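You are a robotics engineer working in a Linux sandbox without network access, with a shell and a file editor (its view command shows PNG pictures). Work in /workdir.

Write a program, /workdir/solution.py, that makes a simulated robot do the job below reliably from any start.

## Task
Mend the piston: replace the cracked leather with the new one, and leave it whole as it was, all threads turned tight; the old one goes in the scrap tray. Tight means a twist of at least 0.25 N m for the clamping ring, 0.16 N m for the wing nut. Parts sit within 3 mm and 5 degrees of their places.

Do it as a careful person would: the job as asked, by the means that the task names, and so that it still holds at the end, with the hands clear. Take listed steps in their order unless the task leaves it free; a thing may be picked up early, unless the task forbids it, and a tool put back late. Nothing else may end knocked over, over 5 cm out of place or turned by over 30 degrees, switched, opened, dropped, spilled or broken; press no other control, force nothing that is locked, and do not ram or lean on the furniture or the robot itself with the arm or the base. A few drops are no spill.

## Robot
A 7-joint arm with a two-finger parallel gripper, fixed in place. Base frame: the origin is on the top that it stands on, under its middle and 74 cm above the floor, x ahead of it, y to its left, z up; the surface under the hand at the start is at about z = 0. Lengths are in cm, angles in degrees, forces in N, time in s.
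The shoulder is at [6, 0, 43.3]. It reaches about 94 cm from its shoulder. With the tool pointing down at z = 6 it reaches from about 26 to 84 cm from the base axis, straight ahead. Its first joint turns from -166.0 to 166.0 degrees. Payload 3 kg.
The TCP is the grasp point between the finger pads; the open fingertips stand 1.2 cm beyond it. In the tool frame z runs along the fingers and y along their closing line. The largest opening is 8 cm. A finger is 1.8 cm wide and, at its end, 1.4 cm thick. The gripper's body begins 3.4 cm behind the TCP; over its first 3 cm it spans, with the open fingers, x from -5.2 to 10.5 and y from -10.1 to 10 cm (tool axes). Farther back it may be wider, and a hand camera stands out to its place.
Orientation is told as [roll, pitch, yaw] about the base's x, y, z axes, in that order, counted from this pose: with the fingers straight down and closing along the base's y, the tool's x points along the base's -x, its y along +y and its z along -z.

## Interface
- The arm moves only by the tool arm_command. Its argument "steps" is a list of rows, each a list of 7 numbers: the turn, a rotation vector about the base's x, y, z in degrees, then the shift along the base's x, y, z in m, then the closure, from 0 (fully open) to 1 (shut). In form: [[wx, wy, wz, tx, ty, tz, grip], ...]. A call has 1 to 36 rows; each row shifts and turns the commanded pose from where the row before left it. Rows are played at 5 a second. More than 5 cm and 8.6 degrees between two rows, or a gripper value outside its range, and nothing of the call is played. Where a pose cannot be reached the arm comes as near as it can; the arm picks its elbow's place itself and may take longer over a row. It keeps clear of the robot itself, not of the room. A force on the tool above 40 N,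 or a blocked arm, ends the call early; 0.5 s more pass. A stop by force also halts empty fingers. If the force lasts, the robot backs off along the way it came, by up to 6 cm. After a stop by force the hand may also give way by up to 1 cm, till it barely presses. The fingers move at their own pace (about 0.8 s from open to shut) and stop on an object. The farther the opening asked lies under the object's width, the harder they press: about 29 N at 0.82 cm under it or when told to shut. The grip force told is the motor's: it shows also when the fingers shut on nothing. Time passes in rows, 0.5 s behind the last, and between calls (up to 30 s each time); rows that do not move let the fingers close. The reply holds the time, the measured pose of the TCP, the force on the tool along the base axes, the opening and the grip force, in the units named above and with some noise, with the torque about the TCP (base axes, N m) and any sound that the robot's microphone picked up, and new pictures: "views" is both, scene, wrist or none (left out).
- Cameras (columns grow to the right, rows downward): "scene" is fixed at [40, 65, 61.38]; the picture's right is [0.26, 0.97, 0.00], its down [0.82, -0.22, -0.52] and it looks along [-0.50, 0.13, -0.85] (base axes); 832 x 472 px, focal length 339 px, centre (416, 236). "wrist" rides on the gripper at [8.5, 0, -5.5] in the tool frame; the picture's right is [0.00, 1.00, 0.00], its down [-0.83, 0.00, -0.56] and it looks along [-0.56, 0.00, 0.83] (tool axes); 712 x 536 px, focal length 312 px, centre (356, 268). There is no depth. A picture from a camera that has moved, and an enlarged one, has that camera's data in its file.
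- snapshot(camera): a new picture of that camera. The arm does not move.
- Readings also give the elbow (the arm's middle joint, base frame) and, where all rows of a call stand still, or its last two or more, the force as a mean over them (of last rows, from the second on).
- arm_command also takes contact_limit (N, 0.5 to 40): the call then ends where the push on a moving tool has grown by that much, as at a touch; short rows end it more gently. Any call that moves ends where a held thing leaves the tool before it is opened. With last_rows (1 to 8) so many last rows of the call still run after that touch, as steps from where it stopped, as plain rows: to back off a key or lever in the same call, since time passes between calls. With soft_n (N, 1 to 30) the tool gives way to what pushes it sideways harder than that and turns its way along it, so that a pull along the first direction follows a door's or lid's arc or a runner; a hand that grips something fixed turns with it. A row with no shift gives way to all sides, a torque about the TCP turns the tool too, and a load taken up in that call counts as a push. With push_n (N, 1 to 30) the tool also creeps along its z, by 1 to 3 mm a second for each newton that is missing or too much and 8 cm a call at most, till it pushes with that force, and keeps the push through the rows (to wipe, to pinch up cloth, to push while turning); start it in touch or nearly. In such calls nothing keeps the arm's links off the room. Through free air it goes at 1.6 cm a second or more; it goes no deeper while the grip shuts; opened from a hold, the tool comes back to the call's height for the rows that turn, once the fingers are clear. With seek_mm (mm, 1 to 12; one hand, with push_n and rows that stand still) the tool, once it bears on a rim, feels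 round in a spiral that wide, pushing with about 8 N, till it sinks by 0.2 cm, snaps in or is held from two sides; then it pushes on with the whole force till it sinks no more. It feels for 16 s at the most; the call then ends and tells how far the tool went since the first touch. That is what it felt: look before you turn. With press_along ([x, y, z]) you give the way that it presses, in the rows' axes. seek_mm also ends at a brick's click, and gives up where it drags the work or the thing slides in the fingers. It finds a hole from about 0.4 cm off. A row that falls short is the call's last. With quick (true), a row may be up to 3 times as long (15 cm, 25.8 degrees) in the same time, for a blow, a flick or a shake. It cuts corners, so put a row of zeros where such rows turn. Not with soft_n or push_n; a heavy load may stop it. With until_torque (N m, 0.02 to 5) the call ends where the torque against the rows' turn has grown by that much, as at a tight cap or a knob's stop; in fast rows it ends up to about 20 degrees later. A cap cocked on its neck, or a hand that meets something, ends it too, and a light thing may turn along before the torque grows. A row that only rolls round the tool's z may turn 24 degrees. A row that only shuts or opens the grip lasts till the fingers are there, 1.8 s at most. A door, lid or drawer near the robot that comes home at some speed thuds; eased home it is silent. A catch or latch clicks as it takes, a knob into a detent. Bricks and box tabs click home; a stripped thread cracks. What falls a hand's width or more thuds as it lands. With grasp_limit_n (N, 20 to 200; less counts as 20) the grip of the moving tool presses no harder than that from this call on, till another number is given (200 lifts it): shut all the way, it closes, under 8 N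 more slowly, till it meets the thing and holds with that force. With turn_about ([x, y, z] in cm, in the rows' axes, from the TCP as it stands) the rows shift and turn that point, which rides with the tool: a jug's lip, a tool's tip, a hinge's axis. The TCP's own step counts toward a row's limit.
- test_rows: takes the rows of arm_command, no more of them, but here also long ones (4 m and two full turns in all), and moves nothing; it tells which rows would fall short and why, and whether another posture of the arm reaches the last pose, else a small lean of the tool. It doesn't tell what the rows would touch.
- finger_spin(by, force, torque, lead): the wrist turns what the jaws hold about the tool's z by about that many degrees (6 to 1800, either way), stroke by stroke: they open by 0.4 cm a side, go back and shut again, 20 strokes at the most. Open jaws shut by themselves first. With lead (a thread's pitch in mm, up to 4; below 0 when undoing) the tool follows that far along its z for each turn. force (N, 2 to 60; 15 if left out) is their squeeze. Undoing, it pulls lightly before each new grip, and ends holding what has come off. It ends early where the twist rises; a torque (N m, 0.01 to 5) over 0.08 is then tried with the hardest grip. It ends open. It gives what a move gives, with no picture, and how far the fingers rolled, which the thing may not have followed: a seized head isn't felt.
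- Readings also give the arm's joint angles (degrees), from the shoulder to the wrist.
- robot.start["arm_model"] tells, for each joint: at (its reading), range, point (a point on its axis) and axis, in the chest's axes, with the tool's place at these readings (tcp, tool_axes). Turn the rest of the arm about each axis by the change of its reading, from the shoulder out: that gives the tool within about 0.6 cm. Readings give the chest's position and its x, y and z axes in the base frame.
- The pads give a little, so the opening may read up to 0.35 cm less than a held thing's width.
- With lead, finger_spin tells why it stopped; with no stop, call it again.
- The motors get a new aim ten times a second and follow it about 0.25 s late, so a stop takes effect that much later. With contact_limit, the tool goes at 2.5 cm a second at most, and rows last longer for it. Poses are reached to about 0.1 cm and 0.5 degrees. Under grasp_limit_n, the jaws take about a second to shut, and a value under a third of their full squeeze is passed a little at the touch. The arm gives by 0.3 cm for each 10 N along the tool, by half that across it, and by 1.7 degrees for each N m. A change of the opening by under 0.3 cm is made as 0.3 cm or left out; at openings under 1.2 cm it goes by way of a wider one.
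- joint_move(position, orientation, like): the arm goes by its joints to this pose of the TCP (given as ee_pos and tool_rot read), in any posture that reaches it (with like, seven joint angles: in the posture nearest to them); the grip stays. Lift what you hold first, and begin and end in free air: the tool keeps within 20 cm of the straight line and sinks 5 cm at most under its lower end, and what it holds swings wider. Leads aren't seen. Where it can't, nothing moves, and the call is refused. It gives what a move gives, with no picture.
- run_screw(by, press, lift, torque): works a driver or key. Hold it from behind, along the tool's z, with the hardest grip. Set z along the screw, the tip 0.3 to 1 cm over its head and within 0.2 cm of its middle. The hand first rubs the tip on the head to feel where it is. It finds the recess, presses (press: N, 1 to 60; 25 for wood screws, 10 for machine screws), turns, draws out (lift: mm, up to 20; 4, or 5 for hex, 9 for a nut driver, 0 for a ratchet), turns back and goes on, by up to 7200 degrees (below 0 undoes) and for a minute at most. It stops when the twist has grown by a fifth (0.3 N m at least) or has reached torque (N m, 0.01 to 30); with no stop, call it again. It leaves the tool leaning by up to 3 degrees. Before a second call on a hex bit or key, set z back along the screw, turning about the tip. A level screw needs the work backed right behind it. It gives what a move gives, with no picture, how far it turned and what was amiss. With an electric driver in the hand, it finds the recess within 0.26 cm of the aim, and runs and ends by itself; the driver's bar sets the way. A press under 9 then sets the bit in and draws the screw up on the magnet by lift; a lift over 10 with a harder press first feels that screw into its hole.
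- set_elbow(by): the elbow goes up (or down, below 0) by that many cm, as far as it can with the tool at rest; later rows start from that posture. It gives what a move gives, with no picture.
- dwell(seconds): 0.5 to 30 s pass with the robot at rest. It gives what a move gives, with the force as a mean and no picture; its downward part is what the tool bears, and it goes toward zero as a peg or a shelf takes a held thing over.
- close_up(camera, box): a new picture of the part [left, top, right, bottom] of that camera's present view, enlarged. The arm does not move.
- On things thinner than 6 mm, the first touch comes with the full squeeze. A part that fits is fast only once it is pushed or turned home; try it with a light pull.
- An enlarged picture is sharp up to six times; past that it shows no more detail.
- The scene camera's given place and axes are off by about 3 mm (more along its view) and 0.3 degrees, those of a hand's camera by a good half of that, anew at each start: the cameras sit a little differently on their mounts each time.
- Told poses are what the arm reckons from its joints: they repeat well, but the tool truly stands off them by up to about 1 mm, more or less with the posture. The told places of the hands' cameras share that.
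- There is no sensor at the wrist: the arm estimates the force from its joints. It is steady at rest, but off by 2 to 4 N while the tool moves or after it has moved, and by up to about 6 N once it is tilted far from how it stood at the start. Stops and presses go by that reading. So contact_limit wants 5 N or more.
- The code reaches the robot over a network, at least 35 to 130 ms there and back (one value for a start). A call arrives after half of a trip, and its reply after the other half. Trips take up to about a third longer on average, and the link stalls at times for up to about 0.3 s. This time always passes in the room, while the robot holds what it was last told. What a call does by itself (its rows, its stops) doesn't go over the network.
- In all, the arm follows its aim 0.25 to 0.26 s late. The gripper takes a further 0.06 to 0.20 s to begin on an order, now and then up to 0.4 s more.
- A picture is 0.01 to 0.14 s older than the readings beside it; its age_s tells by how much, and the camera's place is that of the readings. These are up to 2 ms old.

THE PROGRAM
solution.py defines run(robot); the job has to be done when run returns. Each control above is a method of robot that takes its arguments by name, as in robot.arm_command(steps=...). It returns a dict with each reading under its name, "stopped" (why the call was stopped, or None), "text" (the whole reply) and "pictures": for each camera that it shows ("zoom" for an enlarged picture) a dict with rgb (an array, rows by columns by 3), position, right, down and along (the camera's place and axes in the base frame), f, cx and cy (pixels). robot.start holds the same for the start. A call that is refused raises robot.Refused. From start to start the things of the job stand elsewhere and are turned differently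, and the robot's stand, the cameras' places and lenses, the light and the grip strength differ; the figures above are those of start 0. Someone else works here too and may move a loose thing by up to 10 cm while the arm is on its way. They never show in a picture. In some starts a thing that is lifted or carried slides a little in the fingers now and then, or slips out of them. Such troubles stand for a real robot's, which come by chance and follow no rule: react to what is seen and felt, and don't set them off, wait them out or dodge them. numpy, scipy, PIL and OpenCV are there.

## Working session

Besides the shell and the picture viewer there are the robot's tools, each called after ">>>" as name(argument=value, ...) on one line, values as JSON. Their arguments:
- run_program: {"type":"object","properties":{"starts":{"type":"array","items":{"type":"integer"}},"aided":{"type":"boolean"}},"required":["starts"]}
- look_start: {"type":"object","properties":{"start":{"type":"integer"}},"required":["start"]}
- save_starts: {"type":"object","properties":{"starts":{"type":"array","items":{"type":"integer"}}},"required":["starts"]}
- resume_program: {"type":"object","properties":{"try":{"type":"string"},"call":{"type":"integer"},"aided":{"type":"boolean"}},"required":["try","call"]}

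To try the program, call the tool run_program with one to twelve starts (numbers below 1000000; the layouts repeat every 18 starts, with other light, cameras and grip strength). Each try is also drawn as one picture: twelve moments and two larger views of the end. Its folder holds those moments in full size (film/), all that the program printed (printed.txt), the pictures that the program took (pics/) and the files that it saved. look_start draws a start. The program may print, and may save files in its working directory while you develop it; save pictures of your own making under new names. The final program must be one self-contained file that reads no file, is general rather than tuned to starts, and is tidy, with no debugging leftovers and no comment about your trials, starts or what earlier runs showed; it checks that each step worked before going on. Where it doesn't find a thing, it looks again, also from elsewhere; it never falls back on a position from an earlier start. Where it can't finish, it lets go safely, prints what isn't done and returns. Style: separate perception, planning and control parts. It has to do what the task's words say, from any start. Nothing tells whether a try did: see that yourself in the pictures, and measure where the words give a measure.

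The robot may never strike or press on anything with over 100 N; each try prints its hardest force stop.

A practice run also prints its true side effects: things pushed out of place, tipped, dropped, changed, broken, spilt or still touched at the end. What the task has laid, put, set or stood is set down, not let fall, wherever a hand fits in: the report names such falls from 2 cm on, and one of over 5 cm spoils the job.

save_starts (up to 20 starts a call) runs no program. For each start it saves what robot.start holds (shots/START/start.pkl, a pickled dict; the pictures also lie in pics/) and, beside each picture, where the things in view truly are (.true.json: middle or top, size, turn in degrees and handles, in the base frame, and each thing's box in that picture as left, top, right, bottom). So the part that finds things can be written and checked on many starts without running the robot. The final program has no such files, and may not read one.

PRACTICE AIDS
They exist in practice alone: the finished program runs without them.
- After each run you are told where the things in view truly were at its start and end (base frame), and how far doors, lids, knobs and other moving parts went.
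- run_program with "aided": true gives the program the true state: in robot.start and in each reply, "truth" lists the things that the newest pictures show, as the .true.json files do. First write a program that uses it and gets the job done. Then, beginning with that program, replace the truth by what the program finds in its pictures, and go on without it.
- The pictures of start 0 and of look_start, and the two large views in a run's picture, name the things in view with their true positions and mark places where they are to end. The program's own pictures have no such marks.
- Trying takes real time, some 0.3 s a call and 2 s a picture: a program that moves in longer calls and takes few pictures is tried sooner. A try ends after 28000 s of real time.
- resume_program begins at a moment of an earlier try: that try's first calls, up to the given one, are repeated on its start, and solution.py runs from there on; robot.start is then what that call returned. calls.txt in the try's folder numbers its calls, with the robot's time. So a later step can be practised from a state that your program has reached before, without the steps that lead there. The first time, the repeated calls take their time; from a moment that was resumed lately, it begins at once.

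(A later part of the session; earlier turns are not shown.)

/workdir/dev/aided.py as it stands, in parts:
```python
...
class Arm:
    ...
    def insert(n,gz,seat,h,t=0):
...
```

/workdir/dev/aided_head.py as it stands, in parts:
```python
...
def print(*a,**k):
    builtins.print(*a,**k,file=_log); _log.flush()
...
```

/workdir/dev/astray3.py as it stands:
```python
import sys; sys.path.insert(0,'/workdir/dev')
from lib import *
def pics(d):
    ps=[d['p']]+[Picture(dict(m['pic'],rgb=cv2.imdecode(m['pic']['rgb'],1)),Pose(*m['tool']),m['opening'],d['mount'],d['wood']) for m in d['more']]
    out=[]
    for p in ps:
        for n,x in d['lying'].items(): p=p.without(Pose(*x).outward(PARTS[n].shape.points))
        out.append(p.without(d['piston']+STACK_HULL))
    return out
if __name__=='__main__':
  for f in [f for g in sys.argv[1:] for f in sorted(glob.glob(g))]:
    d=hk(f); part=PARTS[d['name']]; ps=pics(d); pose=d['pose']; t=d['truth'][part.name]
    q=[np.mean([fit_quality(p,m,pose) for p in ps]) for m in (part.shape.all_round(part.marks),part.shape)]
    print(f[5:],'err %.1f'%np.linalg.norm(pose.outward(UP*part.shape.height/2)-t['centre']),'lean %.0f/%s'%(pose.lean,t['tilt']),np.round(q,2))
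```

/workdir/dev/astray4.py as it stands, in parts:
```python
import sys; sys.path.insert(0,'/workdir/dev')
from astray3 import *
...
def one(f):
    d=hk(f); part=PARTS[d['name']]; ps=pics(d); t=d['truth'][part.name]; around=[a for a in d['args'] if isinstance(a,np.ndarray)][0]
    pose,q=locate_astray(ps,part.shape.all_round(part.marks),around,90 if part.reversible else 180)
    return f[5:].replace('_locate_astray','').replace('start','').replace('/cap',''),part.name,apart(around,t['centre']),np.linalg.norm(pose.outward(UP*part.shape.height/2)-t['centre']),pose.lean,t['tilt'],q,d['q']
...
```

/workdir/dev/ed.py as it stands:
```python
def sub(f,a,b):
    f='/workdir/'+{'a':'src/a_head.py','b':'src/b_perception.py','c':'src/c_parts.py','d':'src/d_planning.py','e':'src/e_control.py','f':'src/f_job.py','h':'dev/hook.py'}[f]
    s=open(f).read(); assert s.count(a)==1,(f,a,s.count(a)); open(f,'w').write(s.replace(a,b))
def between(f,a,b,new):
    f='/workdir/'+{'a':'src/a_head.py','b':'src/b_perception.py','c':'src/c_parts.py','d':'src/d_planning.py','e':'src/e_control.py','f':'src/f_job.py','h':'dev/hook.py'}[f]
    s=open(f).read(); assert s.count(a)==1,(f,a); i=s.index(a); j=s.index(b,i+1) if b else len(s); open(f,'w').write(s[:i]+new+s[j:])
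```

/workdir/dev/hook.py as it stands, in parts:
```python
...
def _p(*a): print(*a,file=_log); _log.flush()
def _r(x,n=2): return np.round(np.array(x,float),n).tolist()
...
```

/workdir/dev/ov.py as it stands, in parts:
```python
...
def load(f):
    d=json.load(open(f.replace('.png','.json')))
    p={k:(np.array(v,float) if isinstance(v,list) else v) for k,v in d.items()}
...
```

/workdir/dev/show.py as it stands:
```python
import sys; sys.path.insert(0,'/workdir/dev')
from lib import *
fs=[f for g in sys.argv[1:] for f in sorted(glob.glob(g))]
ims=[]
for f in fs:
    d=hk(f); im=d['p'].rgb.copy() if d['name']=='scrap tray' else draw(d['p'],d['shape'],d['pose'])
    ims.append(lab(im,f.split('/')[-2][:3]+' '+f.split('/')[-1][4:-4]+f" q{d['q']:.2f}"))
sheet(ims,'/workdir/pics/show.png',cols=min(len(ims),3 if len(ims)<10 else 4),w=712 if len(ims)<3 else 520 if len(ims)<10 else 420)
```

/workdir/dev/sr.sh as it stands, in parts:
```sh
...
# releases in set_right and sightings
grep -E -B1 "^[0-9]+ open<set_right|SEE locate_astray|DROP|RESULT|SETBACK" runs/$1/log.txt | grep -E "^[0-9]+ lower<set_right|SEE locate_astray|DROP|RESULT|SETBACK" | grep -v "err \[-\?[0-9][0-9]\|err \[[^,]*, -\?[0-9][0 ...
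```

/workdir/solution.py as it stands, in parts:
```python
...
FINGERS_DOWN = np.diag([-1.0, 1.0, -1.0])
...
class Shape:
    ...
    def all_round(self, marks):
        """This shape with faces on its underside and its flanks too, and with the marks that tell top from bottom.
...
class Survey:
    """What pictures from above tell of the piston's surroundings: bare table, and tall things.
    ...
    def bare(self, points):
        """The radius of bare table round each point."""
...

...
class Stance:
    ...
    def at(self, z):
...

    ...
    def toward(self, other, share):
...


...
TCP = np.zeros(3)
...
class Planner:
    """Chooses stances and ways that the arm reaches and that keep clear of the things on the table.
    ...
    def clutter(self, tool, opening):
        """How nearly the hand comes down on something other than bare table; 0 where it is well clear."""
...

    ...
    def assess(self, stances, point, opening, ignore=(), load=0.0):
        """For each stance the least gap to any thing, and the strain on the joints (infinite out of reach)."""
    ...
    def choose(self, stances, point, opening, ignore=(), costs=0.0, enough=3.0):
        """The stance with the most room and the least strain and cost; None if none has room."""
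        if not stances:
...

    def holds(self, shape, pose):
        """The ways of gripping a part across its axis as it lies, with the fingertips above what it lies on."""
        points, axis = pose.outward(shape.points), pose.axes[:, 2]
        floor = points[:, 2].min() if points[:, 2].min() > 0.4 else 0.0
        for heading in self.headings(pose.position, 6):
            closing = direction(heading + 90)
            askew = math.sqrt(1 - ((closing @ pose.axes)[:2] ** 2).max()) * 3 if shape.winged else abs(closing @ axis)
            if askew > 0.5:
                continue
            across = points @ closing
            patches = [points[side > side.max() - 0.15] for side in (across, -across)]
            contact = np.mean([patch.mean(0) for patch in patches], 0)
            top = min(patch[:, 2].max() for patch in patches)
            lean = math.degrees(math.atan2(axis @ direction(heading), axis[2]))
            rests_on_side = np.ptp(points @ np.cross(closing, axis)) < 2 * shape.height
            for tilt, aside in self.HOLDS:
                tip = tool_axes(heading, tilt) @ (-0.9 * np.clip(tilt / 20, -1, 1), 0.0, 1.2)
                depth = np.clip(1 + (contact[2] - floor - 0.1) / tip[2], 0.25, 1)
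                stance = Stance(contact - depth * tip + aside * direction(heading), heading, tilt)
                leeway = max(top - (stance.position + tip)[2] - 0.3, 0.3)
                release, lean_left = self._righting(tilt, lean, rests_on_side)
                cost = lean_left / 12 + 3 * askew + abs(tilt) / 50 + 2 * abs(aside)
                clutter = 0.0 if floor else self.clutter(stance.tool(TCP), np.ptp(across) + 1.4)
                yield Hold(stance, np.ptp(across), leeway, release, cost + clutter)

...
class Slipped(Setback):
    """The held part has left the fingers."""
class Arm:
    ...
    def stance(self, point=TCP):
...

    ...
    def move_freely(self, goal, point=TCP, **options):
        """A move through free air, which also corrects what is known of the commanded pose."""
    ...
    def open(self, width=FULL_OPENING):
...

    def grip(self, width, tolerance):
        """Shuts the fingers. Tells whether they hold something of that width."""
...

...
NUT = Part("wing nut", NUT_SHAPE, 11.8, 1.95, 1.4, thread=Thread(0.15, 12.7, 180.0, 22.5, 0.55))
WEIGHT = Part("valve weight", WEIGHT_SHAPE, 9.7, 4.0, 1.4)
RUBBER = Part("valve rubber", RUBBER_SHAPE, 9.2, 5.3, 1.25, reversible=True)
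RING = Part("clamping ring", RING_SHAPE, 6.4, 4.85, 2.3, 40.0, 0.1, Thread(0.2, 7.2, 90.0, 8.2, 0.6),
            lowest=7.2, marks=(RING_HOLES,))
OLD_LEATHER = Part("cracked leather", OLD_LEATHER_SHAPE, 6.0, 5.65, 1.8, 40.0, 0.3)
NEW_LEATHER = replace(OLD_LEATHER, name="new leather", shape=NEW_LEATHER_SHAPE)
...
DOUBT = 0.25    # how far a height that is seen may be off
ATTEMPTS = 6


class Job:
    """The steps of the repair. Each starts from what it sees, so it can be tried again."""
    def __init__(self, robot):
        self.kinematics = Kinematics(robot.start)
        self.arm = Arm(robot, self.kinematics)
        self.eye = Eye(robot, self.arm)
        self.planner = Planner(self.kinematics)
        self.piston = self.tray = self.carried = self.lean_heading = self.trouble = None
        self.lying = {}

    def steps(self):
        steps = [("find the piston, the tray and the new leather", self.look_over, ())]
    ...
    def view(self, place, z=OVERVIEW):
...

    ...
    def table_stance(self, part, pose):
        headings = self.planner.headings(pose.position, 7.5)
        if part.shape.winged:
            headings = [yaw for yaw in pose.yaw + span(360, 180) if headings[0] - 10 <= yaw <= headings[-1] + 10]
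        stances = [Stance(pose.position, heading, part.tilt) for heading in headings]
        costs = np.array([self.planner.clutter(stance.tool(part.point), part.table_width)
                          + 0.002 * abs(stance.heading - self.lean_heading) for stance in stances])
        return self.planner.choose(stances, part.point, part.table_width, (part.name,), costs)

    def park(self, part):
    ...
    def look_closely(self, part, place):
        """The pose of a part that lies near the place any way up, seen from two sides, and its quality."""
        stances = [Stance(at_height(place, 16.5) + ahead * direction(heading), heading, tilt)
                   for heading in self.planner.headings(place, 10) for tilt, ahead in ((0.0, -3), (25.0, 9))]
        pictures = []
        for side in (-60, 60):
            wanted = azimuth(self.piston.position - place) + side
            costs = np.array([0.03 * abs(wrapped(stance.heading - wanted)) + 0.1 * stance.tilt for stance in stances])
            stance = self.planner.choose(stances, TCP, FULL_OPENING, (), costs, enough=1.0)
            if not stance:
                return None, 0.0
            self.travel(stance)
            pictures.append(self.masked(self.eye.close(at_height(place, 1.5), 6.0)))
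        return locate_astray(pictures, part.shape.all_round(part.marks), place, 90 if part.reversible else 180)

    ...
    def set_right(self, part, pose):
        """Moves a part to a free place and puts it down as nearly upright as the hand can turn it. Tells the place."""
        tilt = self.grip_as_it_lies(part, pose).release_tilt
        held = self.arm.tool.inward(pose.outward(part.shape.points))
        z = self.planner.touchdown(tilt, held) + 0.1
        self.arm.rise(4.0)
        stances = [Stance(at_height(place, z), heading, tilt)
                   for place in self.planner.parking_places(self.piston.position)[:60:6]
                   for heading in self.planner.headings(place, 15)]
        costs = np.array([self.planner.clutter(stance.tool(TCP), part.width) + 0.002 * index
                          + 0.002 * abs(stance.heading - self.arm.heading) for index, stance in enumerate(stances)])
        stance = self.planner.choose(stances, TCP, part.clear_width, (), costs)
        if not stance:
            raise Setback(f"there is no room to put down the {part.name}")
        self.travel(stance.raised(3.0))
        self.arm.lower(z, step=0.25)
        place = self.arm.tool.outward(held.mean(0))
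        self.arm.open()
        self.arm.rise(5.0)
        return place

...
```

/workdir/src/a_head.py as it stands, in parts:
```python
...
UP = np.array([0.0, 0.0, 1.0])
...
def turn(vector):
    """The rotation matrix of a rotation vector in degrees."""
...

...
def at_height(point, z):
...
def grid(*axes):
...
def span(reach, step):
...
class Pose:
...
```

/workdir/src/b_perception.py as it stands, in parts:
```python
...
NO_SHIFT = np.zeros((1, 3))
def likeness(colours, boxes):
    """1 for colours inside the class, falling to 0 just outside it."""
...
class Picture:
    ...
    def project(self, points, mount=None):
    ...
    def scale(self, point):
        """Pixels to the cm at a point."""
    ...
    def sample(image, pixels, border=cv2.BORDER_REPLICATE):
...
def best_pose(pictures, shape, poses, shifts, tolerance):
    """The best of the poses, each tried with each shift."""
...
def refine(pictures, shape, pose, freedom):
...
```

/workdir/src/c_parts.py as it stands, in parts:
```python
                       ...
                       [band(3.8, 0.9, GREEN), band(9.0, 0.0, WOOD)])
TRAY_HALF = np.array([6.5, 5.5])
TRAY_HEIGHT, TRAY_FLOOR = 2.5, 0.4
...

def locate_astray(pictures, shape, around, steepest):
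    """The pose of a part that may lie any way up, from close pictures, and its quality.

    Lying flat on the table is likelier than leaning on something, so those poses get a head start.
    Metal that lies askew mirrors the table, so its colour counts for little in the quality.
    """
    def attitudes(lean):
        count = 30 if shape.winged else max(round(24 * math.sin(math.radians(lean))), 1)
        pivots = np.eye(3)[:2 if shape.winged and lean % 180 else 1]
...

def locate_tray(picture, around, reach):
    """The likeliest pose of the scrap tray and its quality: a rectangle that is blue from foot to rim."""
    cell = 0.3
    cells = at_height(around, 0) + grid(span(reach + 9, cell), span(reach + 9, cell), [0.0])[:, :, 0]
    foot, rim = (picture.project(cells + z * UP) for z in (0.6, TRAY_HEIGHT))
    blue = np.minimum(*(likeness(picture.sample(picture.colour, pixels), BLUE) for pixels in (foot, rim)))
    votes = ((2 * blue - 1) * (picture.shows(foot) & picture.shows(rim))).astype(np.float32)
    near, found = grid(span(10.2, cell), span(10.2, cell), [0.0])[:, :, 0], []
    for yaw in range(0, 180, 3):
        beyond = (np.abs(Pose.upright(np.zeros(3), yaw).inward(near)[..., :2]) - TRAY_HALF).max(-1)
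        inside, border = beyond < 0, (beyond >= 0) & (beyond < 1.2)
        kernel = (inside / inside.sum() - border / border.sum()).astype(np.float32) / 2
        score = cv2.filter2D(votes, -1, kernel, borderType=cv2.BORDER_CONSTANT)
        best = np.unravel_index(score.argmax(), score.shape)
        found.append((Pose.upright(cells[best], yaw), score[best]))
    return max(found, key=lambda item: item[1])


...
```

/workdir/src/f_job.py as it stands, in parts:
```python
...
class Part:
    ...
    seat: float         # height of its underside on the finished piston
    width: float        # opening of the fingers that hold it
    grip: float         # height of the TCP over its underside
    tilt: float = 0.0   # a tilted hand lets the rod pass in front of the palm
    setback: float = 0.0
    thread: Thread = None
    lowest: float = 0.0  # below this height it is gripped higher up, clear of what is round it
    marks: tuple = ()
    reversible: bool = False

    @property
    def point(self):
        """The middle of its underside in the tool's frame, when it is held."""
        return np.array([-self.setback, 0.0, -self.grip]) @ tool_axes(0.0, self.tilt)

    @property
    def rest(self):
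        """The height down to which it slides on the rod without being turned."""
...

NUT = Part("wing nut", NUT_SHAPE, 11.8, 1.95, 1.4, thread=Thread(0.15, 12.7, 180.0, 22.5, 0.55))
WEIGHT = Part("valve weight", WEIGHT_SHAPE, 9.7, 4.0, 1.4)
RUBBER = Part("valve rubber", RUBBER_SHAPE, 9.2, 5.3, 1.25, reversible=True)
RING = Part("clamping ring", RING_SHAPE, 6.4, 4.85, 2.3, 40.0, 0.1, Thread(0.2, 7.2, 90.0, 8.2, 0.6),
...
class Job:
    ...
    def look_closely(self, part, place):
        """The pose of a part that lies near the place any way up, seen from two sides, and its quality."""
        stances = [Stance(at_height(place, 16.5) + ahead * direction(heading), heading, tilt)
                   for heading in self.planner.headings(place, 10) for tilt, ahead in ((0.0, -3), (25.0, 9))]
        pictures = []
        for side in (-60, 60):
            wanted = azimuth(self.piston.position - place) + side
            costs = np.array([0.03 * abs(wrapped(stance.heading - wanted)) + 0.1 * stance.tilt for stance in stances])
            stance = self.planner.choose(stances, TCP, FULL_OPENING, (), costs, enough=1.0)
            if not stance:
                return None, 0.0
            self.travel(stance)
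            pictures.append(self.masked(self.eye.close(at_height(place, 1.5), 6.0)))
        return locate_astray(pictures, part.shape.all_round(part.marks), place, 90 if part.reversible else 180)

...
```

```bash
cd /workdir; python3 - <<'E'
import sys; sys.path.insert(0,'/workdir/dev')
from ed import *
between('c','def locate_astray(','def locate_tray(','''def locate_astray(pictures, shape, around, rests):
    """The pose of a part that may lie any way up, from close pictures, and its quality.

    The rests are the turns that bring it into the ways it can lie on the bare table; these get a head start over
    leaning on something. Metal that lies askew mirrors the table, so colour counts for little in the quality.
    """
    def poses_about(middle, tipped):
        count = 30 if shape.winged else max(round(24 * math.hypot(*tipped[:2, 2])), 1)
        attitudes = [turn(360 * index / count * UP) @ tipped for index in range(count)]
        return [Pose(middle - axes @ shape.middle, axes) for axes in attitudes]

    def alike(picture):
        image = (likeness(picture.colour, shape.colour) * picture.open_view).astype(np.float32)
        inner, outer = (cv2.GaussianBlur(image, (0, 0), share * shape.radius * picture.scale(around))
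                        for share in (0.55, 1.3))
        return picture.sample(inner - outer, picture.project(cells))

    def fitted(poses, shifts, freedom):
        pose = best_pose(pictures, shape, poses, shifts, 0.2)
        pose = best_pose(pictures, shape, [pose], grid(*[span(reach, 0.1) for reach in freedom[:3]]), 0.08)
        return refine(pictures, shape, refine(pictures, shape, pose, freedom), freedom)

    def mean(measure, pose, *options):
        return np.mean([measure(picture, shape, pose, *options) for picture in pictures])

    cells = at_height(around, 2.0) + grid(span(2.4, 0.2), span(2.4, 0.2), span(1.4, 0.2)).reshape(-1, 3)
    middle, found = cells[sum(map(alike, pictures)).argmax()], []
    for lean in range(0, max(90, np.max(rests)) + 1, 15):
        poses = poses_about(middle, turn([lean, 0.0, 0.0]))
        found.append((fitted(poses, grid(*[span(0.9, 0.3)] * 3), [0.3] * 3 + [6.0] * 3), 0.0))
    for tipped in turn(rests):
        poses = poses_about(at_height(around, ((shape.middle - shape.points) @ tipped[2]).max()), tipped)
        shifts = grid(span(3.0, 0.2), span(3.0, 0.2), [0.0])
        found.append((fitted(poses, shifts, [0.3, 0.3, 0.1, 0, 0, 6.0 * shape.winged]), 0.08))
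    pose, _ = max(found, key=lambda item: mean(evidence, item[0]) + item[1])
    return pose, mean(edge_match, pose, NO_SHIFT, 0.04) + 0.2 * mean(colour_match, pose)


''')
sub('c','''TRAY_HALF = ''','''UPRIGHT = ((0, 0, 0),)
EITHER_WAY_UP = UPRIGHT + ((180, 0, 0),)
NUT_RESTS = EITHER_WAY_UP + ((90, 0, 0), (122, 0, 0), (0, 113, 0))
TRAY_HALF = ''')
sub('f','''    reversible: bool = False
''','''    rests: tuple = EITHER_WAY_UP
''')
sub('f','22.5, 0.55))','22.5, 0.55), rests=NUT_RESTS)')
sub('f','reversible=True','rests=UPRIGHT')
sub('f','place, 90 if part.reversible else 180)','place, part.rests)')
E
sed -i 's/90 if part.reversible else 180/part.rests/' dev/astray4.py;  OMP_NUM_THREADS=1 timeout 575 python3 dev/astray4.py 'runs/034_start[489]/cap_[1-6]*astray*' 'runs/034_start6/cap_[12]*astray*' 'runs/034_start12/cap_[12]*astray*' 'runs/031_start3/cap_[56]*astray*'
```

```text
BAD 034_8_123_nut.pkl off 0.5 err 0.4 lean 180/180 q 0.69 (0.71)
BAD 034_8_366_nut.pkl off 0.7 err 0.9 lean 113/113 q 0.39 (0.37)
wing nut 29 ok [0.41 0.41 0.48 0.5  0.5  0.5 ] 26 false [0.43 0.42 0.42 0.42 0.41 0.41 0.41 0.4 ]
valve weight 4 ok [0.76 0.77 0.83 0.84] 0 false []
valve rubber 2 ok [0.82 0.97] 0 false []
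clamping ring 5 ok [0.65 0.82 0.84 0.88 0.89] 0 false []
cracked leather 0 ok [] 6 false [0.41 0.4  0.37 0.36 0.36 0.35]
new leather 1 ok [0.77] 0 false []
```

```bash
cd /workdir; python3 - <<'E'
import sys; sys.path.insert(0,'/workdir/dev')
from ed import *
sub('f','''        return locate_astray(pictures, part.shape.all_round(part.marks), place, part.rests)
''','''        pose, quality = locate_astray(pictures, part.shape.all_round(part.marks), place, part.rests)
        was_bare = self.planner.survey.bare(pose.position[None])[0] > 1
        return pose, quality + 0.1 * was_bare
''')
sub('f','for side in (-60, 60):','for side in next(self.sides):')
sub('f','''        self.lying = {}
''','''        self.lying = {}
        self.sides = itertools.cycle([(-60, 60), (-85, 25), (-25, 85)])
''')
E
cat > dev/stress3.py <<'E'

# ---- stress experiment: the whole job, with parts let go of in mid-air as if they had slipped
_trav=Job.travel
def _travel(s,goal,point=TCP):
    if 'rng' not in _S and s.eye.mount.any():
        _S['rng']=rng=np.random.default_rng(int(abs(s.eye.mount[3])*1e6))
        names=[p.name for p in (WEIGHT,RUBBER,RING,OLD_LEATHER,NEW_LEATHER)]
        _S['todo']={n:int(rng.integers(0,2)) for n in [NUT.name,*rng.choice(names,2,replace=False)]}
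    part=s.carried; todo=_S.get('todo',{})
    if part and part.name in todo and s.arm.held_width:
        if todo[part.name]>0 and 'leather' not in part.name: todo[part.name]-=1; return _trav(s,goal,point)
        del todo[part.name]; rng=_S['rng']; here=s.arm.stance(point)
        way=s.planner.way(here,goal,point,s.arm.opening,part.shape.radius)
        z=max(w.position[2] for w in way); s.arm.move_freely(here.at(z),point)
        mid=here.at(z).toward(goal.at(z),rng.uniform(0.2,0.8))
        if part is NUT: mid=replace(mid,tilt=rng.uniform(15,45),heading=s.lean_heading,position=mid.position+2*UP)
        _trav(s,mid,point); s.arm.open(min(s.arm.opening+1.2,8)); s.robot.dwell(seconds=2); s.arm.grip(99,0); s.view(s.piston.position)
        t=_T[part.name]; print('drop',part.name,_r(np.array(t['centre'])-s.piston.position,1),'t',t['tilt'],'call',_S['call']); _p('DROP',part.name,t)
        raise Slipped('let go')
    _trav(s,goal,point)
Job.travel=_travel
_ji2=Job.__init__
def _ji3(s,robot): _ji2(s,robot); s.robot=robot
Job.__init__=_ji3
E
cat src/[a-z]_*.py dev/hook.py dev/stress3.py > solution.py; python3 -c "import solution"
```

```text
(no output)
```

>>> run_program(starts=[6,8,9,12,15,4], aided=true)

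```text
start 6: the program ran to its end; ended at 1339 s after 729 calls; force stops 0; side effects: none; picture: runs/035_start6/film.png
truly, at the start (base frame, cm): new leather middle [57.4, 8.9, 0.9], turned 98.0 degrees; valve rubber middle [37.0, 23.0, 9.4], turned 0.0 degrees; valve weight middle [37.0, 23.0, 10.4], turned 0.0 degrees; clamping ring middle [37.0, 23.0, 7.8], turned 0.0 degrees; wing nut middle [37.0, 23.0, 13.0], turned 0.0 degrees; cracked leather middle [37.0, 23.0, 6.9], turned 0.0 degrees; pist scrap top [60.8, 24.2, 0.4], turned -33.0 degrees
truly, at the end (base frame, cm): new leather middle [37.0, 22.9, 6.9], turned -116.0 degrees; valve rubber middle [36.9, 23.0, 9.4], turned 0.0 degrees; valve weight middle [36.9, 23.0, 10.4], turned -61.0 degrees; clamping ring middle [37.0, 23.0, 7.8], turned 139.0 degrees; wing nut middle [37.0, 23.0, 13.0], turned -180.0 degrees; cracked leather middle [60.6, 24.2, 1.3], turned -5.0 degrees; pist scrap top [60.8, 24.2, 0.4], turned -33.0 degrees; scrap tray middle [60.8, 24.2, 1.3], turned -33.0 degrees; parts rest middle [10.0, 20.0, 1.1], turned 0.0 degrees
drop new leather [4.0, -6.3, 1.4] t 12 call 288
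setback 288 let go
drop valve weight [6.5, -10.2, 0.8] t 0 call 509
setback 509 let go
drop wing nut [11.4, 17.8, 1.0] t 90 call 576
setback 576 let go
The piston has its new leather, and the cracked one is in the scrap tray.

start 8: the program ran to its end; ended at 522 s after 308 calls; force stops 0; side effects: pist flap on the floor; picture: runs/035_start8/film.png
truly, at the start (base frame, cm): new leather middle [62.9, 10.2, 0.9], turned 63.0 degrees; valve rubber middle [52.0, 8.0, 9.4], turned 0.0 degrees; valve weight middle [52.0, 8.0, 10.4], turned 0.0 degrees; clamping ring middle [52.0, 8.0, 7.8], turned 0.0 degrees; wing nut middle [52.0, 8.0, 13.0], turned 0.0 degrees; cracked leather middle [52.0, 8.0, 6.9], turned 0.0 degrees; pist scrap top [84.8, 13.7, 0.4], turned -48.0 degrees; parts rest middle [25.0, 5.0, 1.1], turned 0.0 degrees; leaflet middle [19.1, 28.7, 13.3], turned -6.0 degrees
truly, at the end (base frame, cm): new leather middle [62.9, 10.2, 0.9], turned 63.0 degrees; valve weight middle [46.0, -8.5, 0.8], turned 14.0 degrees; clamping ring middle [52.0, 8.0, 7.8], turned 0.0 degrees; wing nut middle [56.6, -9.7, 1.2], turned 33.0 degrees; cracked leather middle [52.0, 8.0, 6.9], turned 0.0 degrees; pist scrap top [84.8, 13.7, 0.4], turned -48.0 degrees
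drop wing nut [-1.0, -11.9, 1.0] t 90 call 103
setback 103 let go
drop valve rubber [17.5, -16.0, -71.3] t 90 call 199
setback 199 let go
setback 219 the valve rubber is not to be seen
setback 240 the valve rubber is not to be seen
setback 263 the valve rubber is not to be seen
setback 284 the valve rubber is not to be seen
setback 307 the valve rubber is not to be seen
Stopped because the valve rubber is not to be seen. Not done: take off the valve rubber; take off the clamping ring; put the cracked leather in the scrap tray; fit the new leather; fit the clamping ring; fit the valve rubber; fit the valve weight; fit the wing nut; clear the hand.

start 9: the program ran to its end; ended at 1359 s after 733 calls; force stops 0; side effects: none; picture: runs/035_start9/film.png
truly, at the start (base frame, cm): new leather middle [44.7, 41.0, 0.9], turned -83.0 degrees; valve rubber middle [37.0, 23.0, 9.4], turned 0.0 degrees; valve weight middle [37.0, 23.0, 10.4], turned 0.0 degrees; clamping ring middle [37.0, 23.0, 7.8], turned 0.0 degrees; wing nut middle [37.0, 23.0, 13.0], turned 0.0 degrees; cracked leather middle [37.0, 23.0, 6.9], turned 0.0 degrees; pist scrap top [53.7, 22.0, 0.4], turned -156.0 degrees; scrap tray middle [53.7, 22.0, 1.3], turned -156.0 degrees
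truly, at the end (base frame, cm): new leather middle [37.1, 23.0, 6.9], turned -131.0 degrees; valve rubber middle [37.0, 23.0, 9.4], turned -8.0 degrees; valve weight middle [37.0, 23.0, 10.4], turned 0.0 degrees; clamping ring middle [37.0, 23.0, 7.8], turned 74.0 degrees; wing nut middle [37.0, 23.0, 13.0], turned 180.0 degrees; cracked leather middle [53.8, 22.3, 1.3], turned 9.0 degrees; pist scrap top [53.7, 22.1, 0.4], turned -156.0 degrees; scrap tray middle [53.7, 22.1, 1.3], turned -156.0 degrees; parts rest middle [10.0, 20.0, 1.1], turned 0.0 degrees; leaflet middle [4.0, 42.0, 13.3], turned 10.0 degrees
drop wing nut [-2.0, -10.6, 1.3] t 180 call 106
setback 106 let go
drop valve rubber [6.0, -2.8, 1.2] t 18 call 202
setback 202 let go
drop cracked leather [16.0, 6.1, 2.6] t 49 call 371
setback 371 let go
The piston has its new leather, and the cracked one is in the scrap tray.

start 12: the program ran to its end; ended at 1215 s after 683 calls; force stops 0; side effects: none; picture: runs/035_start12/film.png
truly, at the start (base frame, cm): new leather middle [68.4, 8.8, 0.9], turned -3.0 degrees; valve rubber middle [57.0, 13.0, 9.4], turned 0.0 degrees; valve weight middle [57.0, 13.0, 10.4], turned 0.0 degrees; clamping ring middle [57.0, 13.0, 7.8], turned 0.0 degrees; wing nut middle [57.0, 13.0, 13.0], turned 0.0 degrees; cracked leather middle [57.0, 13.0, 6.9], turned 0.0 degrees; pist scrap top [89.9, 12.9, 0.4], turned 16.0 degrees; parts rest middle [30.0, 10.0, 1.1], turned 0.0 degrees; leaflet middle [27.5, 37.7, 13.3], turned 17.0 degrees
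truly, at the end (base frame, cm): new leather middle [57.0, 13.0, 6.9], turned -68.0 degrees; valve rubber middle [57.0, 13.0, 9.4], turned 0.0 degrees; valve weight middle [57.0, 13.0, 10.4], turned -71.0 degrees; clamping ring middle [57.0, 13.0, 7.8], turned -6.0 degrees; wing nut middle [57.0, 13.0, 13.0], turned 180.0 degrees; cracked leather middle [87.9, 12.5, 1.3], turned 129.0 degrees; pist scrap top [90.0, 12.9, 0.4], turned 16.0 degrees; parts rest middle [30.0, 10.0, 1.1], turned 0.0 degrees; leaflet middle [27.5, 37.7, 13.3], turned 17.0 degrees; scrap tray middle [90.0, 12.9, 1.3], turned 16.0 degrees
drop new leather [23.2, -7.6, 1.0] t 0 call 276
setback 276 let go
drop valve weight [5.6, -9.9, 0.9] t 0 call 486
setback 486 let go
drop wing nut [4.2, -12.2, 1.3] t 0 call 557
setback 557 let go
The piston has its new leather, and the cracked one is in the scrap tray.

start 15: the program ran to its end; ended at 1158 s after 633 calls; force stops 0; side effects: none; picture: runs/035_start15/film.png
truly, at the start (base frame, cm): new leather middle [75.0, 23.6, 0.9], turned 84.0 degrees; valve rubber middle [57.0, 28.0, 9.4], turned 0.0 degrees; valve weight middle [57.0, 28.0, 10.4], turned 0.0 degrees; clamping ring middle [57.0, 28.0, 7.8], turned 0.0 degrees; wing nut middle [57.0, 28.0, 13.0], turned 0.0 degrees; cracked leather middle [57.0, 28.0, 6.9], turned 0.0 degrees; pist scrap top [89.7, 16.9, 0.4], turned -5.0 degrees; leaflet middle [39.3, 52.5, 13.3], turned 16.0 degrees; parts rest middle [30.0, 25.0, 1.1], turned 0.0 degrees
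truly, at the end (base frame, cm): new leather middle [57.1, 28.0, 6.9], turned -17.0 degrees; valve rubber middle [57.0, 27.9, 9.4], turned -86.0 degrees; valve weight middle [57.1, 27.9, 10.4], turned 29.0 degrees; clamping ring middle [57.0, 28.0, 7.8], turned 84.0 degrees; wing nut middle [43.0, 18.7, 1.2], turned -167.0 degrees; cracked leather middle [87.4, 16.8, 1.3], turned -43.0 degrees; pist scrap top [89.7, 17.0, 0.4], turned -5.0 degrees; parts rest middle [30.0, 25.0, 1.1], turned 0.0 degrees; leaflet middle [39.3, 52.5, 13.3], turned 16.0 degrees
drop cracked leather [10.9, -5.8, 1.0] t 0 call 258
setback 258 let go
drop valve rubber [0.8, -12.4, 0.4] t 0 call 460
setback 460 let go
drop wing nut [-14.0, -9.4, 1.3] t 0 call 556
setback 556 let go
setback 599 the hand met something on its way to the wing nut
setback 607 the hand met something on its way to the wing nut
setback 615 the hand met something on its way to the wing nut
setback 623 the hand met something on its way to the wing nut
setback 631 the hand met something on its way to the wing nut
Stopped because the hand met something on its way to the wing nut. Not done: fit the wing nut; clear the hand.

start 4: the program ran to its end; ended at 1920 s after 995 calls; force stops 0; side effects: none; picture: runs/035_start4/film.png
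truly, at the start (base frame, cm): new leather middle [60.6, 22.4, 0.9], turned 67.0 degrees; valve rubber middle [52.0, 8.0, 9.4], turned 0.0 degrees; valve weight middle [52.0, 8.0, 10.4], turned 0.0 degrees; clamping ring middle [52.0, 8.0, 7.8], turned 0.0 degrees; wing nut middle [52.0, 8.0, 13.0], turned 0.0 degrees; cracked leather middle [52.0, 8.0, 6.9], turned 0.0 degrees; pist scrap top [78.5, 9.1, 0.4], turned 95.0 degrees; parts rest middle [25.0, 5.0, 1.1], turned 0.0 degrees
truly, at the end (base frame, cm): new leather middle [52.0, 8.0, 6.9], turned -42.0 degrees; valve rubber middle [52.0, 7.9, 9.4], turned 0.0 degrees; valve weight middle [52.0, 7.9, 10.4], turned 1.0 degrees; clamping ring middle [52.0, 8.0, 7.8], turned 40.0 degrees; wing nut middle [52.0, 8.0, 13.0], turned 180.0 degrees; cracked leather middle [78.0, 9.4, 1.3], turned 131.0 degrees; pist scrap top [78.3, 9.2, 0.4], turned 95.0 degrees; scrap tray middle [78.3, 9.2, 1.3], turned 95.0 degrees; parts rest middle [25.0, 5.0, 1.1], turned 0.0 degrees
drop cracked leather [13.7, 7.0, 0.9] t 0 call 258
setback 258 let go
drop new leather [8.4, 12.9, 0.9] t 0 call 328
setback 328 let go
drop wing nut [-10.4, -15.6, 0.9] t 122 call 575
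setback 575 let go
setback 717 the wing nut does not come to lie upright
setback 853 the wing nut does not come to lie upright
The piston has its new leather, and the cracked one is in the scrap tray.
```

```bash
cd /workdir; awk '$1>=590 && $1<=600 || /pic 59/' runs/035_start15/log.txt | grep -E "^59|^600|pic 59" | sed -E 's/ t [0-9.]+ / /; s/ Mz \S+ w/ w/; s/J \[[^]]*\]//; s/in row.*/STOP/' | cut -c1-170; python3 dev/show.py 'runs/035_start15/cap_59*' ; echo; awk '/DROP wing/{f=1} f' runs/035_start4/log.txt | grep -E "^[0-9]+ (lower<set_right|grip<close_on<grip_as)|SEE locate_astray|RESULT|SETBACK" | sed -E "s/ t [0-9.]+ / /; s/ F \[.*\] Mz \S+ w/ w/; s/J \[[^]]*\]//; s/<recover|<set_right|<grip_as_it_lies//g; s/in row.*/STOP/; s/SEE locate_astray//; s/ [0-9.]+s$//" | cut -c1-150 | head -18
```

```text
590 move_freely<travel<_travel [56.95, 28.04, 37.99] [0.0, 20.3, 28.7] F [-2.1, -0.3, 1.2] w 7.96    
591 move_freely<travel<_travel [56.97, 28.05, 38.01] [-0.1, 20.3, 28.6] F [-1.7, -0.5, 0.6] w 7.96    
592 unwind<ease_elbow<recover [56.95, 28.07, 38.01] [0.1, 20.3, 28.8] F [-2.5, 0.9, 0.1] w 7.96    
593 open<pick_up<fit [56.96, 28.06, 38.02] [0.1, 20.2, 28.7] F [-2.4, 0.9, 0.2] w 3.96    
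594 move_freely<travel<_travel [42.85, 18.8, 38.07] [0.1, -0.1, 13.9] F [-1.3, -1.3, -0.3] w 3.96    
595 move_freely<travel<_travel [42.92, 18.77, 5.45] [0.0, 0.1, 14.0] F [-1.9, 0.6, 1.2] w 3.96    
  SEE locate wing nut q 0.81 at [42.84, 18.79, 0.0] yaw 14 lean 0.0 err [-0.16, 0.09, -0.0] true tilt 0 yaw -167.0 pic 596 0.1s
597 move_freely<pick_up<fit [42.8, 18.76, 4.36] [0.0, 0.1, 14.1] F [-1.4, -0.3, -0.7] w 3.96    
598 lower<reach_down<pick_up [42.79, 18.78, 2.38] [0.0, 0.1, 13.6] F [-0.8, 0.1, 1.8] w 3.96    STOP
599 lower<reach_down<pick_up [42.79, 18.79, 2.38] [0.1, 0.1, 13.6] F [-1.4, -0.7, 0.3] w 3.96    STOP
600 open<free_hand<_attempt [42.79, 18.79, 2.38] [0.0, 0.1, 13.6] F [-1.2, -0.4, -0.3] w 4.96    

  !!SETBACK let go [41.5, -7.7, 0.9] yaw 141.0 tilt 122
   wing nut q 0.51 at [75.54, 9.2, 2.95] yaw -167 lean 113.0 err [35.12, 17.14, 1.58] true tilt 122 yaw 141.0 pic 601
   wing nut q 0.66 at [42.03, -6.91, 1.47] yaw -38 lean 122.0 err [-0.1, -0.01, -0.07] true tilt 122 yaw 141.0 pic 607
617 grip<close_on [41.04, -8.08, 1.4] [0.2, -0.1, 53.8] w 4.84  held [-0.6, -0.01, 0.5] z0.9 y141.0 t121  
622 lower [56.39, -8.6, 3.52] [-0.7, 62.0, 15.9] w 4.84  held [-0.54, -0.04, 0.52] z2.8 y104.0 t59  
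623 lower [56.41, -8.62, 3.07] [-0.7, 61.9, 15.9] w 4.84  held [-0.57, -0.01, 0.56] z2.3 y104.0 t59  
   wing nut q 0.56 at [55.52, -8.77, 1.27] yaw -67 lean 114.1 err [-0.18, -0.01, -0.12] true tilt 122 yaw 109.0 pic 633
643 grip<close_on [54.23, -9.32, 1.39] [-0.3, -11.9, 25.1] w 4.82  held [-0.41, 0.0, 0.59] z0.9 y109.0 t122  
648 lower [56.46, -8.54, 3.62] [-0.5, 61.7, 15.5] w 4.82  held [-0.37, 0.04, 0.61] z3.0 y104.0 t49  
649 lower [56.44, -8.55, 3.13] [-0.5, 61.7, 15.5] w 4.82  held [-0.39, 0.05, 0.6] z2.5 y104.0 t49  
   wing nut q 0.59 at [55.35, -9.02, 1.52] yaw -76 lean 122.0 err [-0.14, -0.06, -0.01] true tilt 122 yaw 104.0 pic 659
665 grip<close_on [53.89, -9.38, 1.33] [0.0, -0.1, 12.9] w 4.88  held [-0.63, 0.04, 0.43] z0.9 y103.0 t122  
670 lower [56.42, -8.52, 3.65] [-0.1, 62.2, 16.2] w 4.88  held [-0.61, 0.05, 0.45] z2.9 y107.0 t59  
671 lower [56.44, -8.5, 3.12] [-0.1, 62.1, 16.2] w 4.88  held [-0.57, 0.04, 0.46] z2.4 y107.0 t59  
   wing nut q 0.59 at [55.6, -8.68, 1.52] yaw -73 lean 122.0 err [-0.08, -0.08, -0.01] true tilt 122 yaw 107.0 pic 681
687 grip<close_on [54.42, -9.01, 1.38] [0.1, -11.9, 19.1] w 4.86  held [-0.2, 0.01, 0.53] z0.9 y107.0 t121  
692 lower [56.48, -8.54, 3.53] [0.0, 62.0, 16.4] w 4.86  held [-0.2, 0.05, 0.54] z3.1 y105.0 t48  
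693 lower [56.51, -8.53, 3.1] [0.0, 61.9, 16.4] w 4.86  held [-0.16, 0.05, 0.55] z2.7 y105.0 t48  
```

View /workdir/pics/show.png

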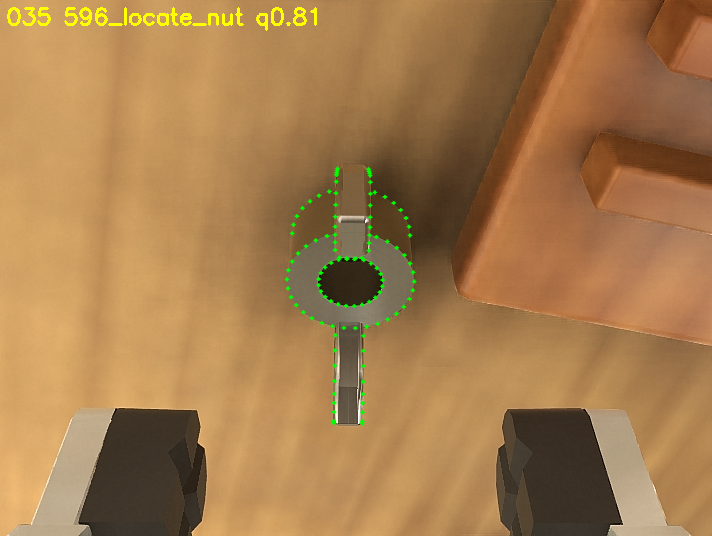

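```bash
cd /workdir; python3 - <<'E'
import sys; sys.path.insert(0,'/workdir/dev')
from ed import *
sub('f','''        return self.planner.choose(stances, part.point, part.table_width, (part.name,), costs)
''','''        costs[costs > BLOCKED] = np.inf
        return self.planner.choose(stances, part.point, part.table_width, (part.name,), costs)
''')
sub('f','''ATTEMPTS = 6
''','''BLOCKED = 7.0   # the clutter at which the fingers are sure to land on something
ATTEMPTS = 6
''')
sub('d','cost = lean_left / 12 + 3 * askew','cost = lean_left / 12 + 2 * (lean_left > 40) + 3 * askew')
sub('f','''        stance = self.planner.choose(stances, TCP, part.clear_width, (), costs)
''','''        if stances and tilt > 40:
            second_grips = [replace(stance.at(1.6), tilt=self.planner.HOLDS[0][0]) for stance in stances]
            costs += self.planner.assess(second_grips, TCP, part.table_width)[1].clip(max=4)
        stance = self.planner.choose(stances, TCP, part.clear_width, (), costs)
''')
E
cat > /tmp/h.py <<'E'
import sys; sys.path.insert(0,'/workdir/dev')
from lib import *
# clutter of the stances that were really used for picking, from the saved surveys
import re
for d in sorted(glob.glob('runs/029*')+glob.glob('runs/035*')):
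    S=pickle.load(open(d+'/survey.pkl','rb')); sv=Survey.__new__(Survey); sv._to_not_bare=S['bare']; sv.corner=S['corner']
    pl=Planner(None); pl.survey=sv; o=[]; w=8
    for l in open(d+'/log.txt'):
        m=re.match(r'\d+ (\S+) t \S+ (\[.*?\]) (\[.*?\]).* w (\S+) J',l)
        if not m: continue
        if m[1].startswith('grip<close_on<pick_up'):
            o.append(round(pl.clutter(Pose(np.array(eval(m[2])),Rotation.from_euler('xyz',eval(m[3]),degrees=True).as_matrix()@FINGERS_DOWN),w),1))
        w=float(m[4])
    print(d[5:],[float(x) for x in o],end='; ')
E
python3 /tmp/h.py; cat src/[a-z]_*.py dev/hook.py dev/stress3.py > solution.py; python3 -c "import solution"
```

```text
029_start44 [2.1, 0.0, 0.0, 0.0, 0.0]; 029_start52 [1.8, 0.0, 0.0, 0.0, 0.0]; 029_start53 [1.4, 0.0, 0.0, 0.0, 0.0]; 029_start54 [1.1, 0.0, 0.0, 0.0, 0.0]; 029_start55 [1.8, 0.0, 0.0, 0.0, 0.0]; 029_start56 [1.3, 0.0, 0.0, 0.0, 0.0]; 029_start57 [1.8, 0.0, 0.0, 0.0, 0.0]; 029_start58 [1.7, 0.0, 0.0, 0.0, 0.0]; 029_start59 [1.7, 0.0]; 029_start60 [1.7, 0.0, 0.0, 0.0, 0.0]; 029_start61 [1.1, 0.0, 0.0, 0.0, 0.0]; 029_start62 [1.8, 0.0, 0.0, 0.0, 0.0]; 035_start12 [1.6, 0.2, 0.0, 0.0, 0.0, 0.1, 0.0, 0.0]; 035_start15 [0.7, 2.4, 0.0, 0.0, 0.0, 0.0, 0.0]; 035_start4 [0.1, 1.9, 1.3, 0.0, 0.0, 0.0, 0.0, 0.0]; 035_start6 [1.6, 0.0, 0.0, 0.0, 0.0, 0.0, 0.0, 0.0]; 035_start8 []; 035_start9 [0.0, 1.9, 0.0, 0.0, 0.0, 0.0]; 
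```

>>> run_program(starts=[15,4,1,2,3,7], aided=true)

```text
start 15: the program ran to its end; ended at 1286 s after 699 calls; force stops 0; side effects: none; picture: runs/036_start15/film.png
truly, at the start (base frame, cm): new leather middle [75.0, 23.6, 0.9], turned 84.0 degrees; valve rubber middle [57.0, 28.0, 9.4], turned 0.0 degrees; valve weight middle [57.0, 28.0, 10.4], turned 0.0 degrees; clamping ring middle [57.0, 28.0, 7.8], turned 0.0 degrees; wing nut middle [57.0, 28.0, 13.0], turned 0.0 degrees; cracked leather middle [57.0, 28.0, 6.9], turned 0.0 degrees; pist scrap top [89.7, 16.9, 0.4], turned -5.0 degrees; leaflet middle [39.3, 52.5, 13.3], turned 16.0 degrees; parts rest middle [30.0, 25.0, 1.1], turned 0.0 degrees
truly, at the end (base frame, cm): new leather middle [57.1, 28.0, 6.9], turned -16.0 degrees; valve rubber middle [57.1, 28.0, 9.4], turned 8.0 degrees; valve weight middle [57.0, 27.9, 10.4], turned 48.0 degrees; clamping ring middle [57.0, 28.0, 7.8], turned 171.0 degrees; wing nut middle [57.0, 28.0, 13.0], turned -1.0 degrees; cracked leather middle [87.3, 16.9, 1.3], turned -173.0 degrees; pist scrap top [89.8, 17.0, 0.4], turned -5.0 degrees; leaflet middle [39.3, 52.5, 13.3], turned 16.0 degrees; parts rest middle [30.0, 25.0, 1.1], turned 0.0 degrees
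drop wing nut [-10.2, -15.3, 1.1] t 90 call 103
setback 103 let go
drop clamping ring [10.6, -11.7, 1.5] t 0 call 299
setback 299 let go
drop valve weight [1.8, -6.6, 0.9] t 0 call 525
setback 525 let go
The piston has its new leather, and the cracked one is in the scrap tray.

start 4: the program ran to its end; ended at 1429 s after 774 calls; force stops 1, the hardest at 40 N; side effects: none; picture: runs/036_start4/film.png
truly, at the start (base frame, cm): new leather middle [60.6, 22.4, 0.9], turned 67.0 degrees; valve rubber middle [52.0, 8.0, 9.4], turned 0.0 degrees; valve weight middle [52.0, 8.0, 10.4], turned 0.0 degrees; clamping ring middle [52.0, 8.0, 7.8], turned 0.0 degrees; wing nut middle [52.0, 8.0, 13.0], turned 0.0 degrees; cracked leather middle [52.0, 8.0, 6.9], turned 0.0 degrees; pist scrap top [78.5, 9.1, 0.4], turned 95.0 degrees; parts rest middle [25.0, 5.0, 1.1], turned 0.0 degrees
truly, at the end (base frame, cm): new leather middle [52.1, 8.0, 6.9], turned 27.0 degrees; valve rubber middle [52.0, 8.0, 9.4], turned -1.0 degrees; valve weight middle [52.0, 8.0, 10.4], turned -59.0 degrees; clamping ring middle [52.0, 8.0, 7.8], turned 79.0 degrees; wing nut middle [52.0, 8.0, 13.0], turned -180.0 degrees; cracked leather middle [78.6, 9.0, 1.3], turned 95.0 degrees; pist scrap top [78.6, 9.1, 0.4], turned 95.0 degrees; scrap tray middle [78.6, 9.1, 1.3], turned 95.0 degrees; parts rest middle [25.0, 5.0, 1.1], turned 0.0 degrees
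drop cracked leather [15.5, 5.6, 0.9] t 0 call 260
setback 260 let go
setback 460 the part slipped from the fingers
drop valve weight [5.7, -11.0, 0.8] t 0 call 488
setback 488 let go
drop wing nut [-7.7, -11.5, 1.2] t 180 call 559
setback 559 let go
setback 602 the arm was held up: stopped in row 6: the force on the tool passed its limit at 40 N (the readings are from after the stop); the commanded pose is now the measured one
The piston has its new leather, and the cracked one is in the scrap tray.

start 1: the program ran to its end; ended at 1277 s after 705 calls; force stops 0; side effects: none; picture: runs/036_start1/film.png
truly, at the start (base frame, cm): new leather middle [70.6, 5.1, 0.9], turned -84.0 degrees; valve rubber middle [57.0, 13.0, 9.4], turned 0.0 degrees; valve weight middle [57.0, 13.0, 10.4], turned 0.0 degrees; clamping ring middle [57.0, 13.0, 7.8], turned 0.0 degrees; wing nut middle [57.0, 13.0, 13.0], turned 0.0 degrees; cracked leather middle [57.0, 13.0, 6.9], turned 0.0 degrees; pist scrap top [82.3, 13.6, 0.4], turned 104.0 degrees; leaflet middle [23.5, 42.8, 13.3], turned 0.0 degrees
truly, at the end (base frame, cm): new leather middle [57.1, 13.0, 6.9], turned 40.0 degrees; valve rubber middle [57.1, 13.0, 9.4], turned 0.0 degrees; valve weight middle [57.0, 13.0, 10.4], turned 0.0 degrees; clamping ring middle [57.0, 13.0, 7.8], turned 155.0 degrees; wing nut middle [57.0, 13.0, 13.0], turned 0.0 degrees; cracked leather middle [82.2, 13.6, 1.3], turned 143.0 degrees; pist scrap top [82.4, 13.5, 0.4], turned 104.0 degrees; scrap tray middle [82.4, 13.5, 1.3], turned 104.0 degrees; parts rest middle [30.0, 10.0, 1.1], turned 0.0 degrees
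drop cracked leather [9.6, 4.7, 0.9] t 0 call 260
setback 260 let go
drop clamping ring [-8.7, -8.7, 1.4] t 0 call 350
setback 350 let go
drop wing nut [-4.2, -10.7, 1.2] t 180 call 549
setback 549 let go
The piston has its new leather, and the cracked one is in the scrap tray.

start 2: the program ran to its end; ended at 1300 s after 738 calls; force stops 0; side effects: none; picture: runs/036_start2/film.png
truly, at the start (base frame, cm): new leather middle [59.8, 31.0, 0.9], turned 36.0 degrees; valve rubber middle [42.0, 23.0, 9.4], turned 0.0 degrees; valve weight middle [42.0, 23.0, 10.4], turned 0.0 degrees; clamping ring middle [42.0, 23.0, 7.8], turned 0.0 degrees; wing nut middle [42.0, 23.0, 13.0], turned 0.0 degrees; cracked leather middle [42.0, 23.0, 6.9], turned 0.0 degrees; pist scrap top [69.3, 10.7, 0.4], turned 98.0 degrees; scrap tray middle [69.3, 10.7, 1.3], turned 98.0 degrees
truly, at the end (base frame, cm): new leather middle [42.1, 23.0, 6.9], turned 0.0 degrees; valve rubber middle [42.0, 22.9, 9.4], turned 21.0 degrees; valve weight middle [42.0, 23.0, 10.4], turned -1.0 degrees; clamping ring middle [42.0, 23.0, 7.8], turned 83.0 degrees; wing nut middle [42.0, 23.0, 13.0], turned 179.0 degrees; cracked leather middle [69.3, 10.5, 1.3], turned 37.0 degrees; pist scrap top [69.3, 10.7, 0.4], turned 98.0 degrees; parts rest middle [15.0, 20.0, 1.1], turned 0.0 degrees; leaflet middle [18.9, 48.3, 13.3], turned 10.0 degrees; scrap tray middle [69.3, 10.7, 1.3], turned 98.0 degrees
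drop wing nut [-0.7, -6.0, 1.0] t 90 call 101
setback 101 let go
drop new leather [12.6, 5.8, 0.9] t 0 call 353
setback 353 let go
setback 413 the clamping ring sits badly in the fingers
drop valve rubber [18.3, -13.0, 0.3] t 180 call 563
setback 563 let go
The piston has its new leather, and the cracked one is in the scrap tray.

start 3: the program ran to its end; ended at 1311 s after 728 calls; force stops 0; side effects: none; picture: runs/036_start3/film.png
truly, at the start (base frame, cm): new leather middle [55.6, 25.4, 0.9], turned -133.0 degrees; valve rubber middle [47.0, 23.0, 9.4], turned 0.0 degrees; valve weight middle [47.0, 23.0, 10.4], turned 0.0 degrees; clamping ring middle [47.0, 23.0, 7.8], turned 0.0 degrees; wing nut middle [47.0, 23.0, 13.0], turned 0.0 degrees; cracked leather middle [47.0, 23.0, 6.9], turned 0.0 degrees; pist scrap top [85.3, 24.5, 0.4], turned -14.0 degrees; leaflet middle [27.6, 48.3, 13.3], turned -4.0 degrees; parts rest middle [20.0, 20.0, 1.1], turned 0.0 degrees
truly, at the end (base frame, cm): new leather middle [47.0, 23.0, 6.9], turned -130.0 degrees; valve rubber middle [47.0, 22.9, 9.4], turned -4.0 degrees; valve weight middle [47.0, 23.0, 10.4], turned -29.0 degrees; clamping ring middle [47.0, 23.0, 7.8], turned -2.0 degrees; wing nut middle [47.0, 23.0, 13.0], turned 180.0 degrees; cracked leather middle [83.9, 24.7, 1.3], turned 91.0 degrees; pist scrap top [85.3, 24.5, 0.4], turned -14.0 degrees; leaflet middle [27.6, 48.3, 13.3], turned -4.0 degrees; parts rest middle [20.0, 20.0, 1.1], turned 0.0 degrees
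drop wing nut [1.1, -7.9, 1.2] t 180 call 103
setback 103 let go
drop valve weight [1.4, -13.0, 0.8] t 0 call 177
setback 177 let go
drop cracked leather [17.4, -0.9, 2.6] t 53 call 336
setback 336 let go
setback 593 the part slipped from the fingers
The piston has its new leather, and the cracked one is in the scrap tray.

start 7: the program ran to its end; ended at 1289 s after 706 calls; force stops 0; side effects: none; picture: runs/036_start7/film.png
truly, at the start (base frame, cm): new leather middle [61.9, 1.2, 0.9], turned -107.0 degrees; valve rubber middle [52.0, 13.0, 9.4], turned 0.0 degrees; valve weight middle [52.0, 13.0, 10.4], turned 0.0 degrees; clamping ring middle [52.0, 13.0, 7.8], turned 0.0 degrees; wing nut middle [52.0, 13.0, 13.0], turned 0.0 degrees; cracked leather middle [52.0, 13.0, 6.9], turned 0.0 degrees; pist scrap top [81.5, 22.2, 0.4], turned -18.0 degrees
truly, at the end (base frame, cm): new leather middle [52.1, 13.0, 6.9], turned -80.0 degrees; valve rubber middle [52.1, 13.0, 9.4], turned -1.0 degrees; valve weight middle [52.1, 13.0, 10.4], turned -1.0 degrees; clamping ring middle [52.0, 13.0, 7.8], turned 56.0 degrees; wing nut middle [52.0, 13.0, 13.0], turned -2.0 degrees; cracked leather middle [81.5, 22.2, 1.3], turned -120.0 degrees; pist scrap top [81.5, 22.2, 0.4], turned -18.0 degrees; leaflet middle [32.9, 34.0, 13.3], turned -5.0 degrees; parts rest middle [25.0, 10.0, 1.1], turned 0.0 degrees; scrap tray middle [81.5, 22.2, 1.3], turned -18.0 degrees
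drop wing nut [-14.1, -4.5, 1.8] t 164 call 110
setback 110 let go
drop cracked leather [9.1, 0.2, 0.9] t 0 call 317
setback 317 let go
drop new leather [7.0, -8.3, 0.9] t 0 call 390
setback 390 let go
The piston has its new leather, and the cracked one is in the scrap tray.
```

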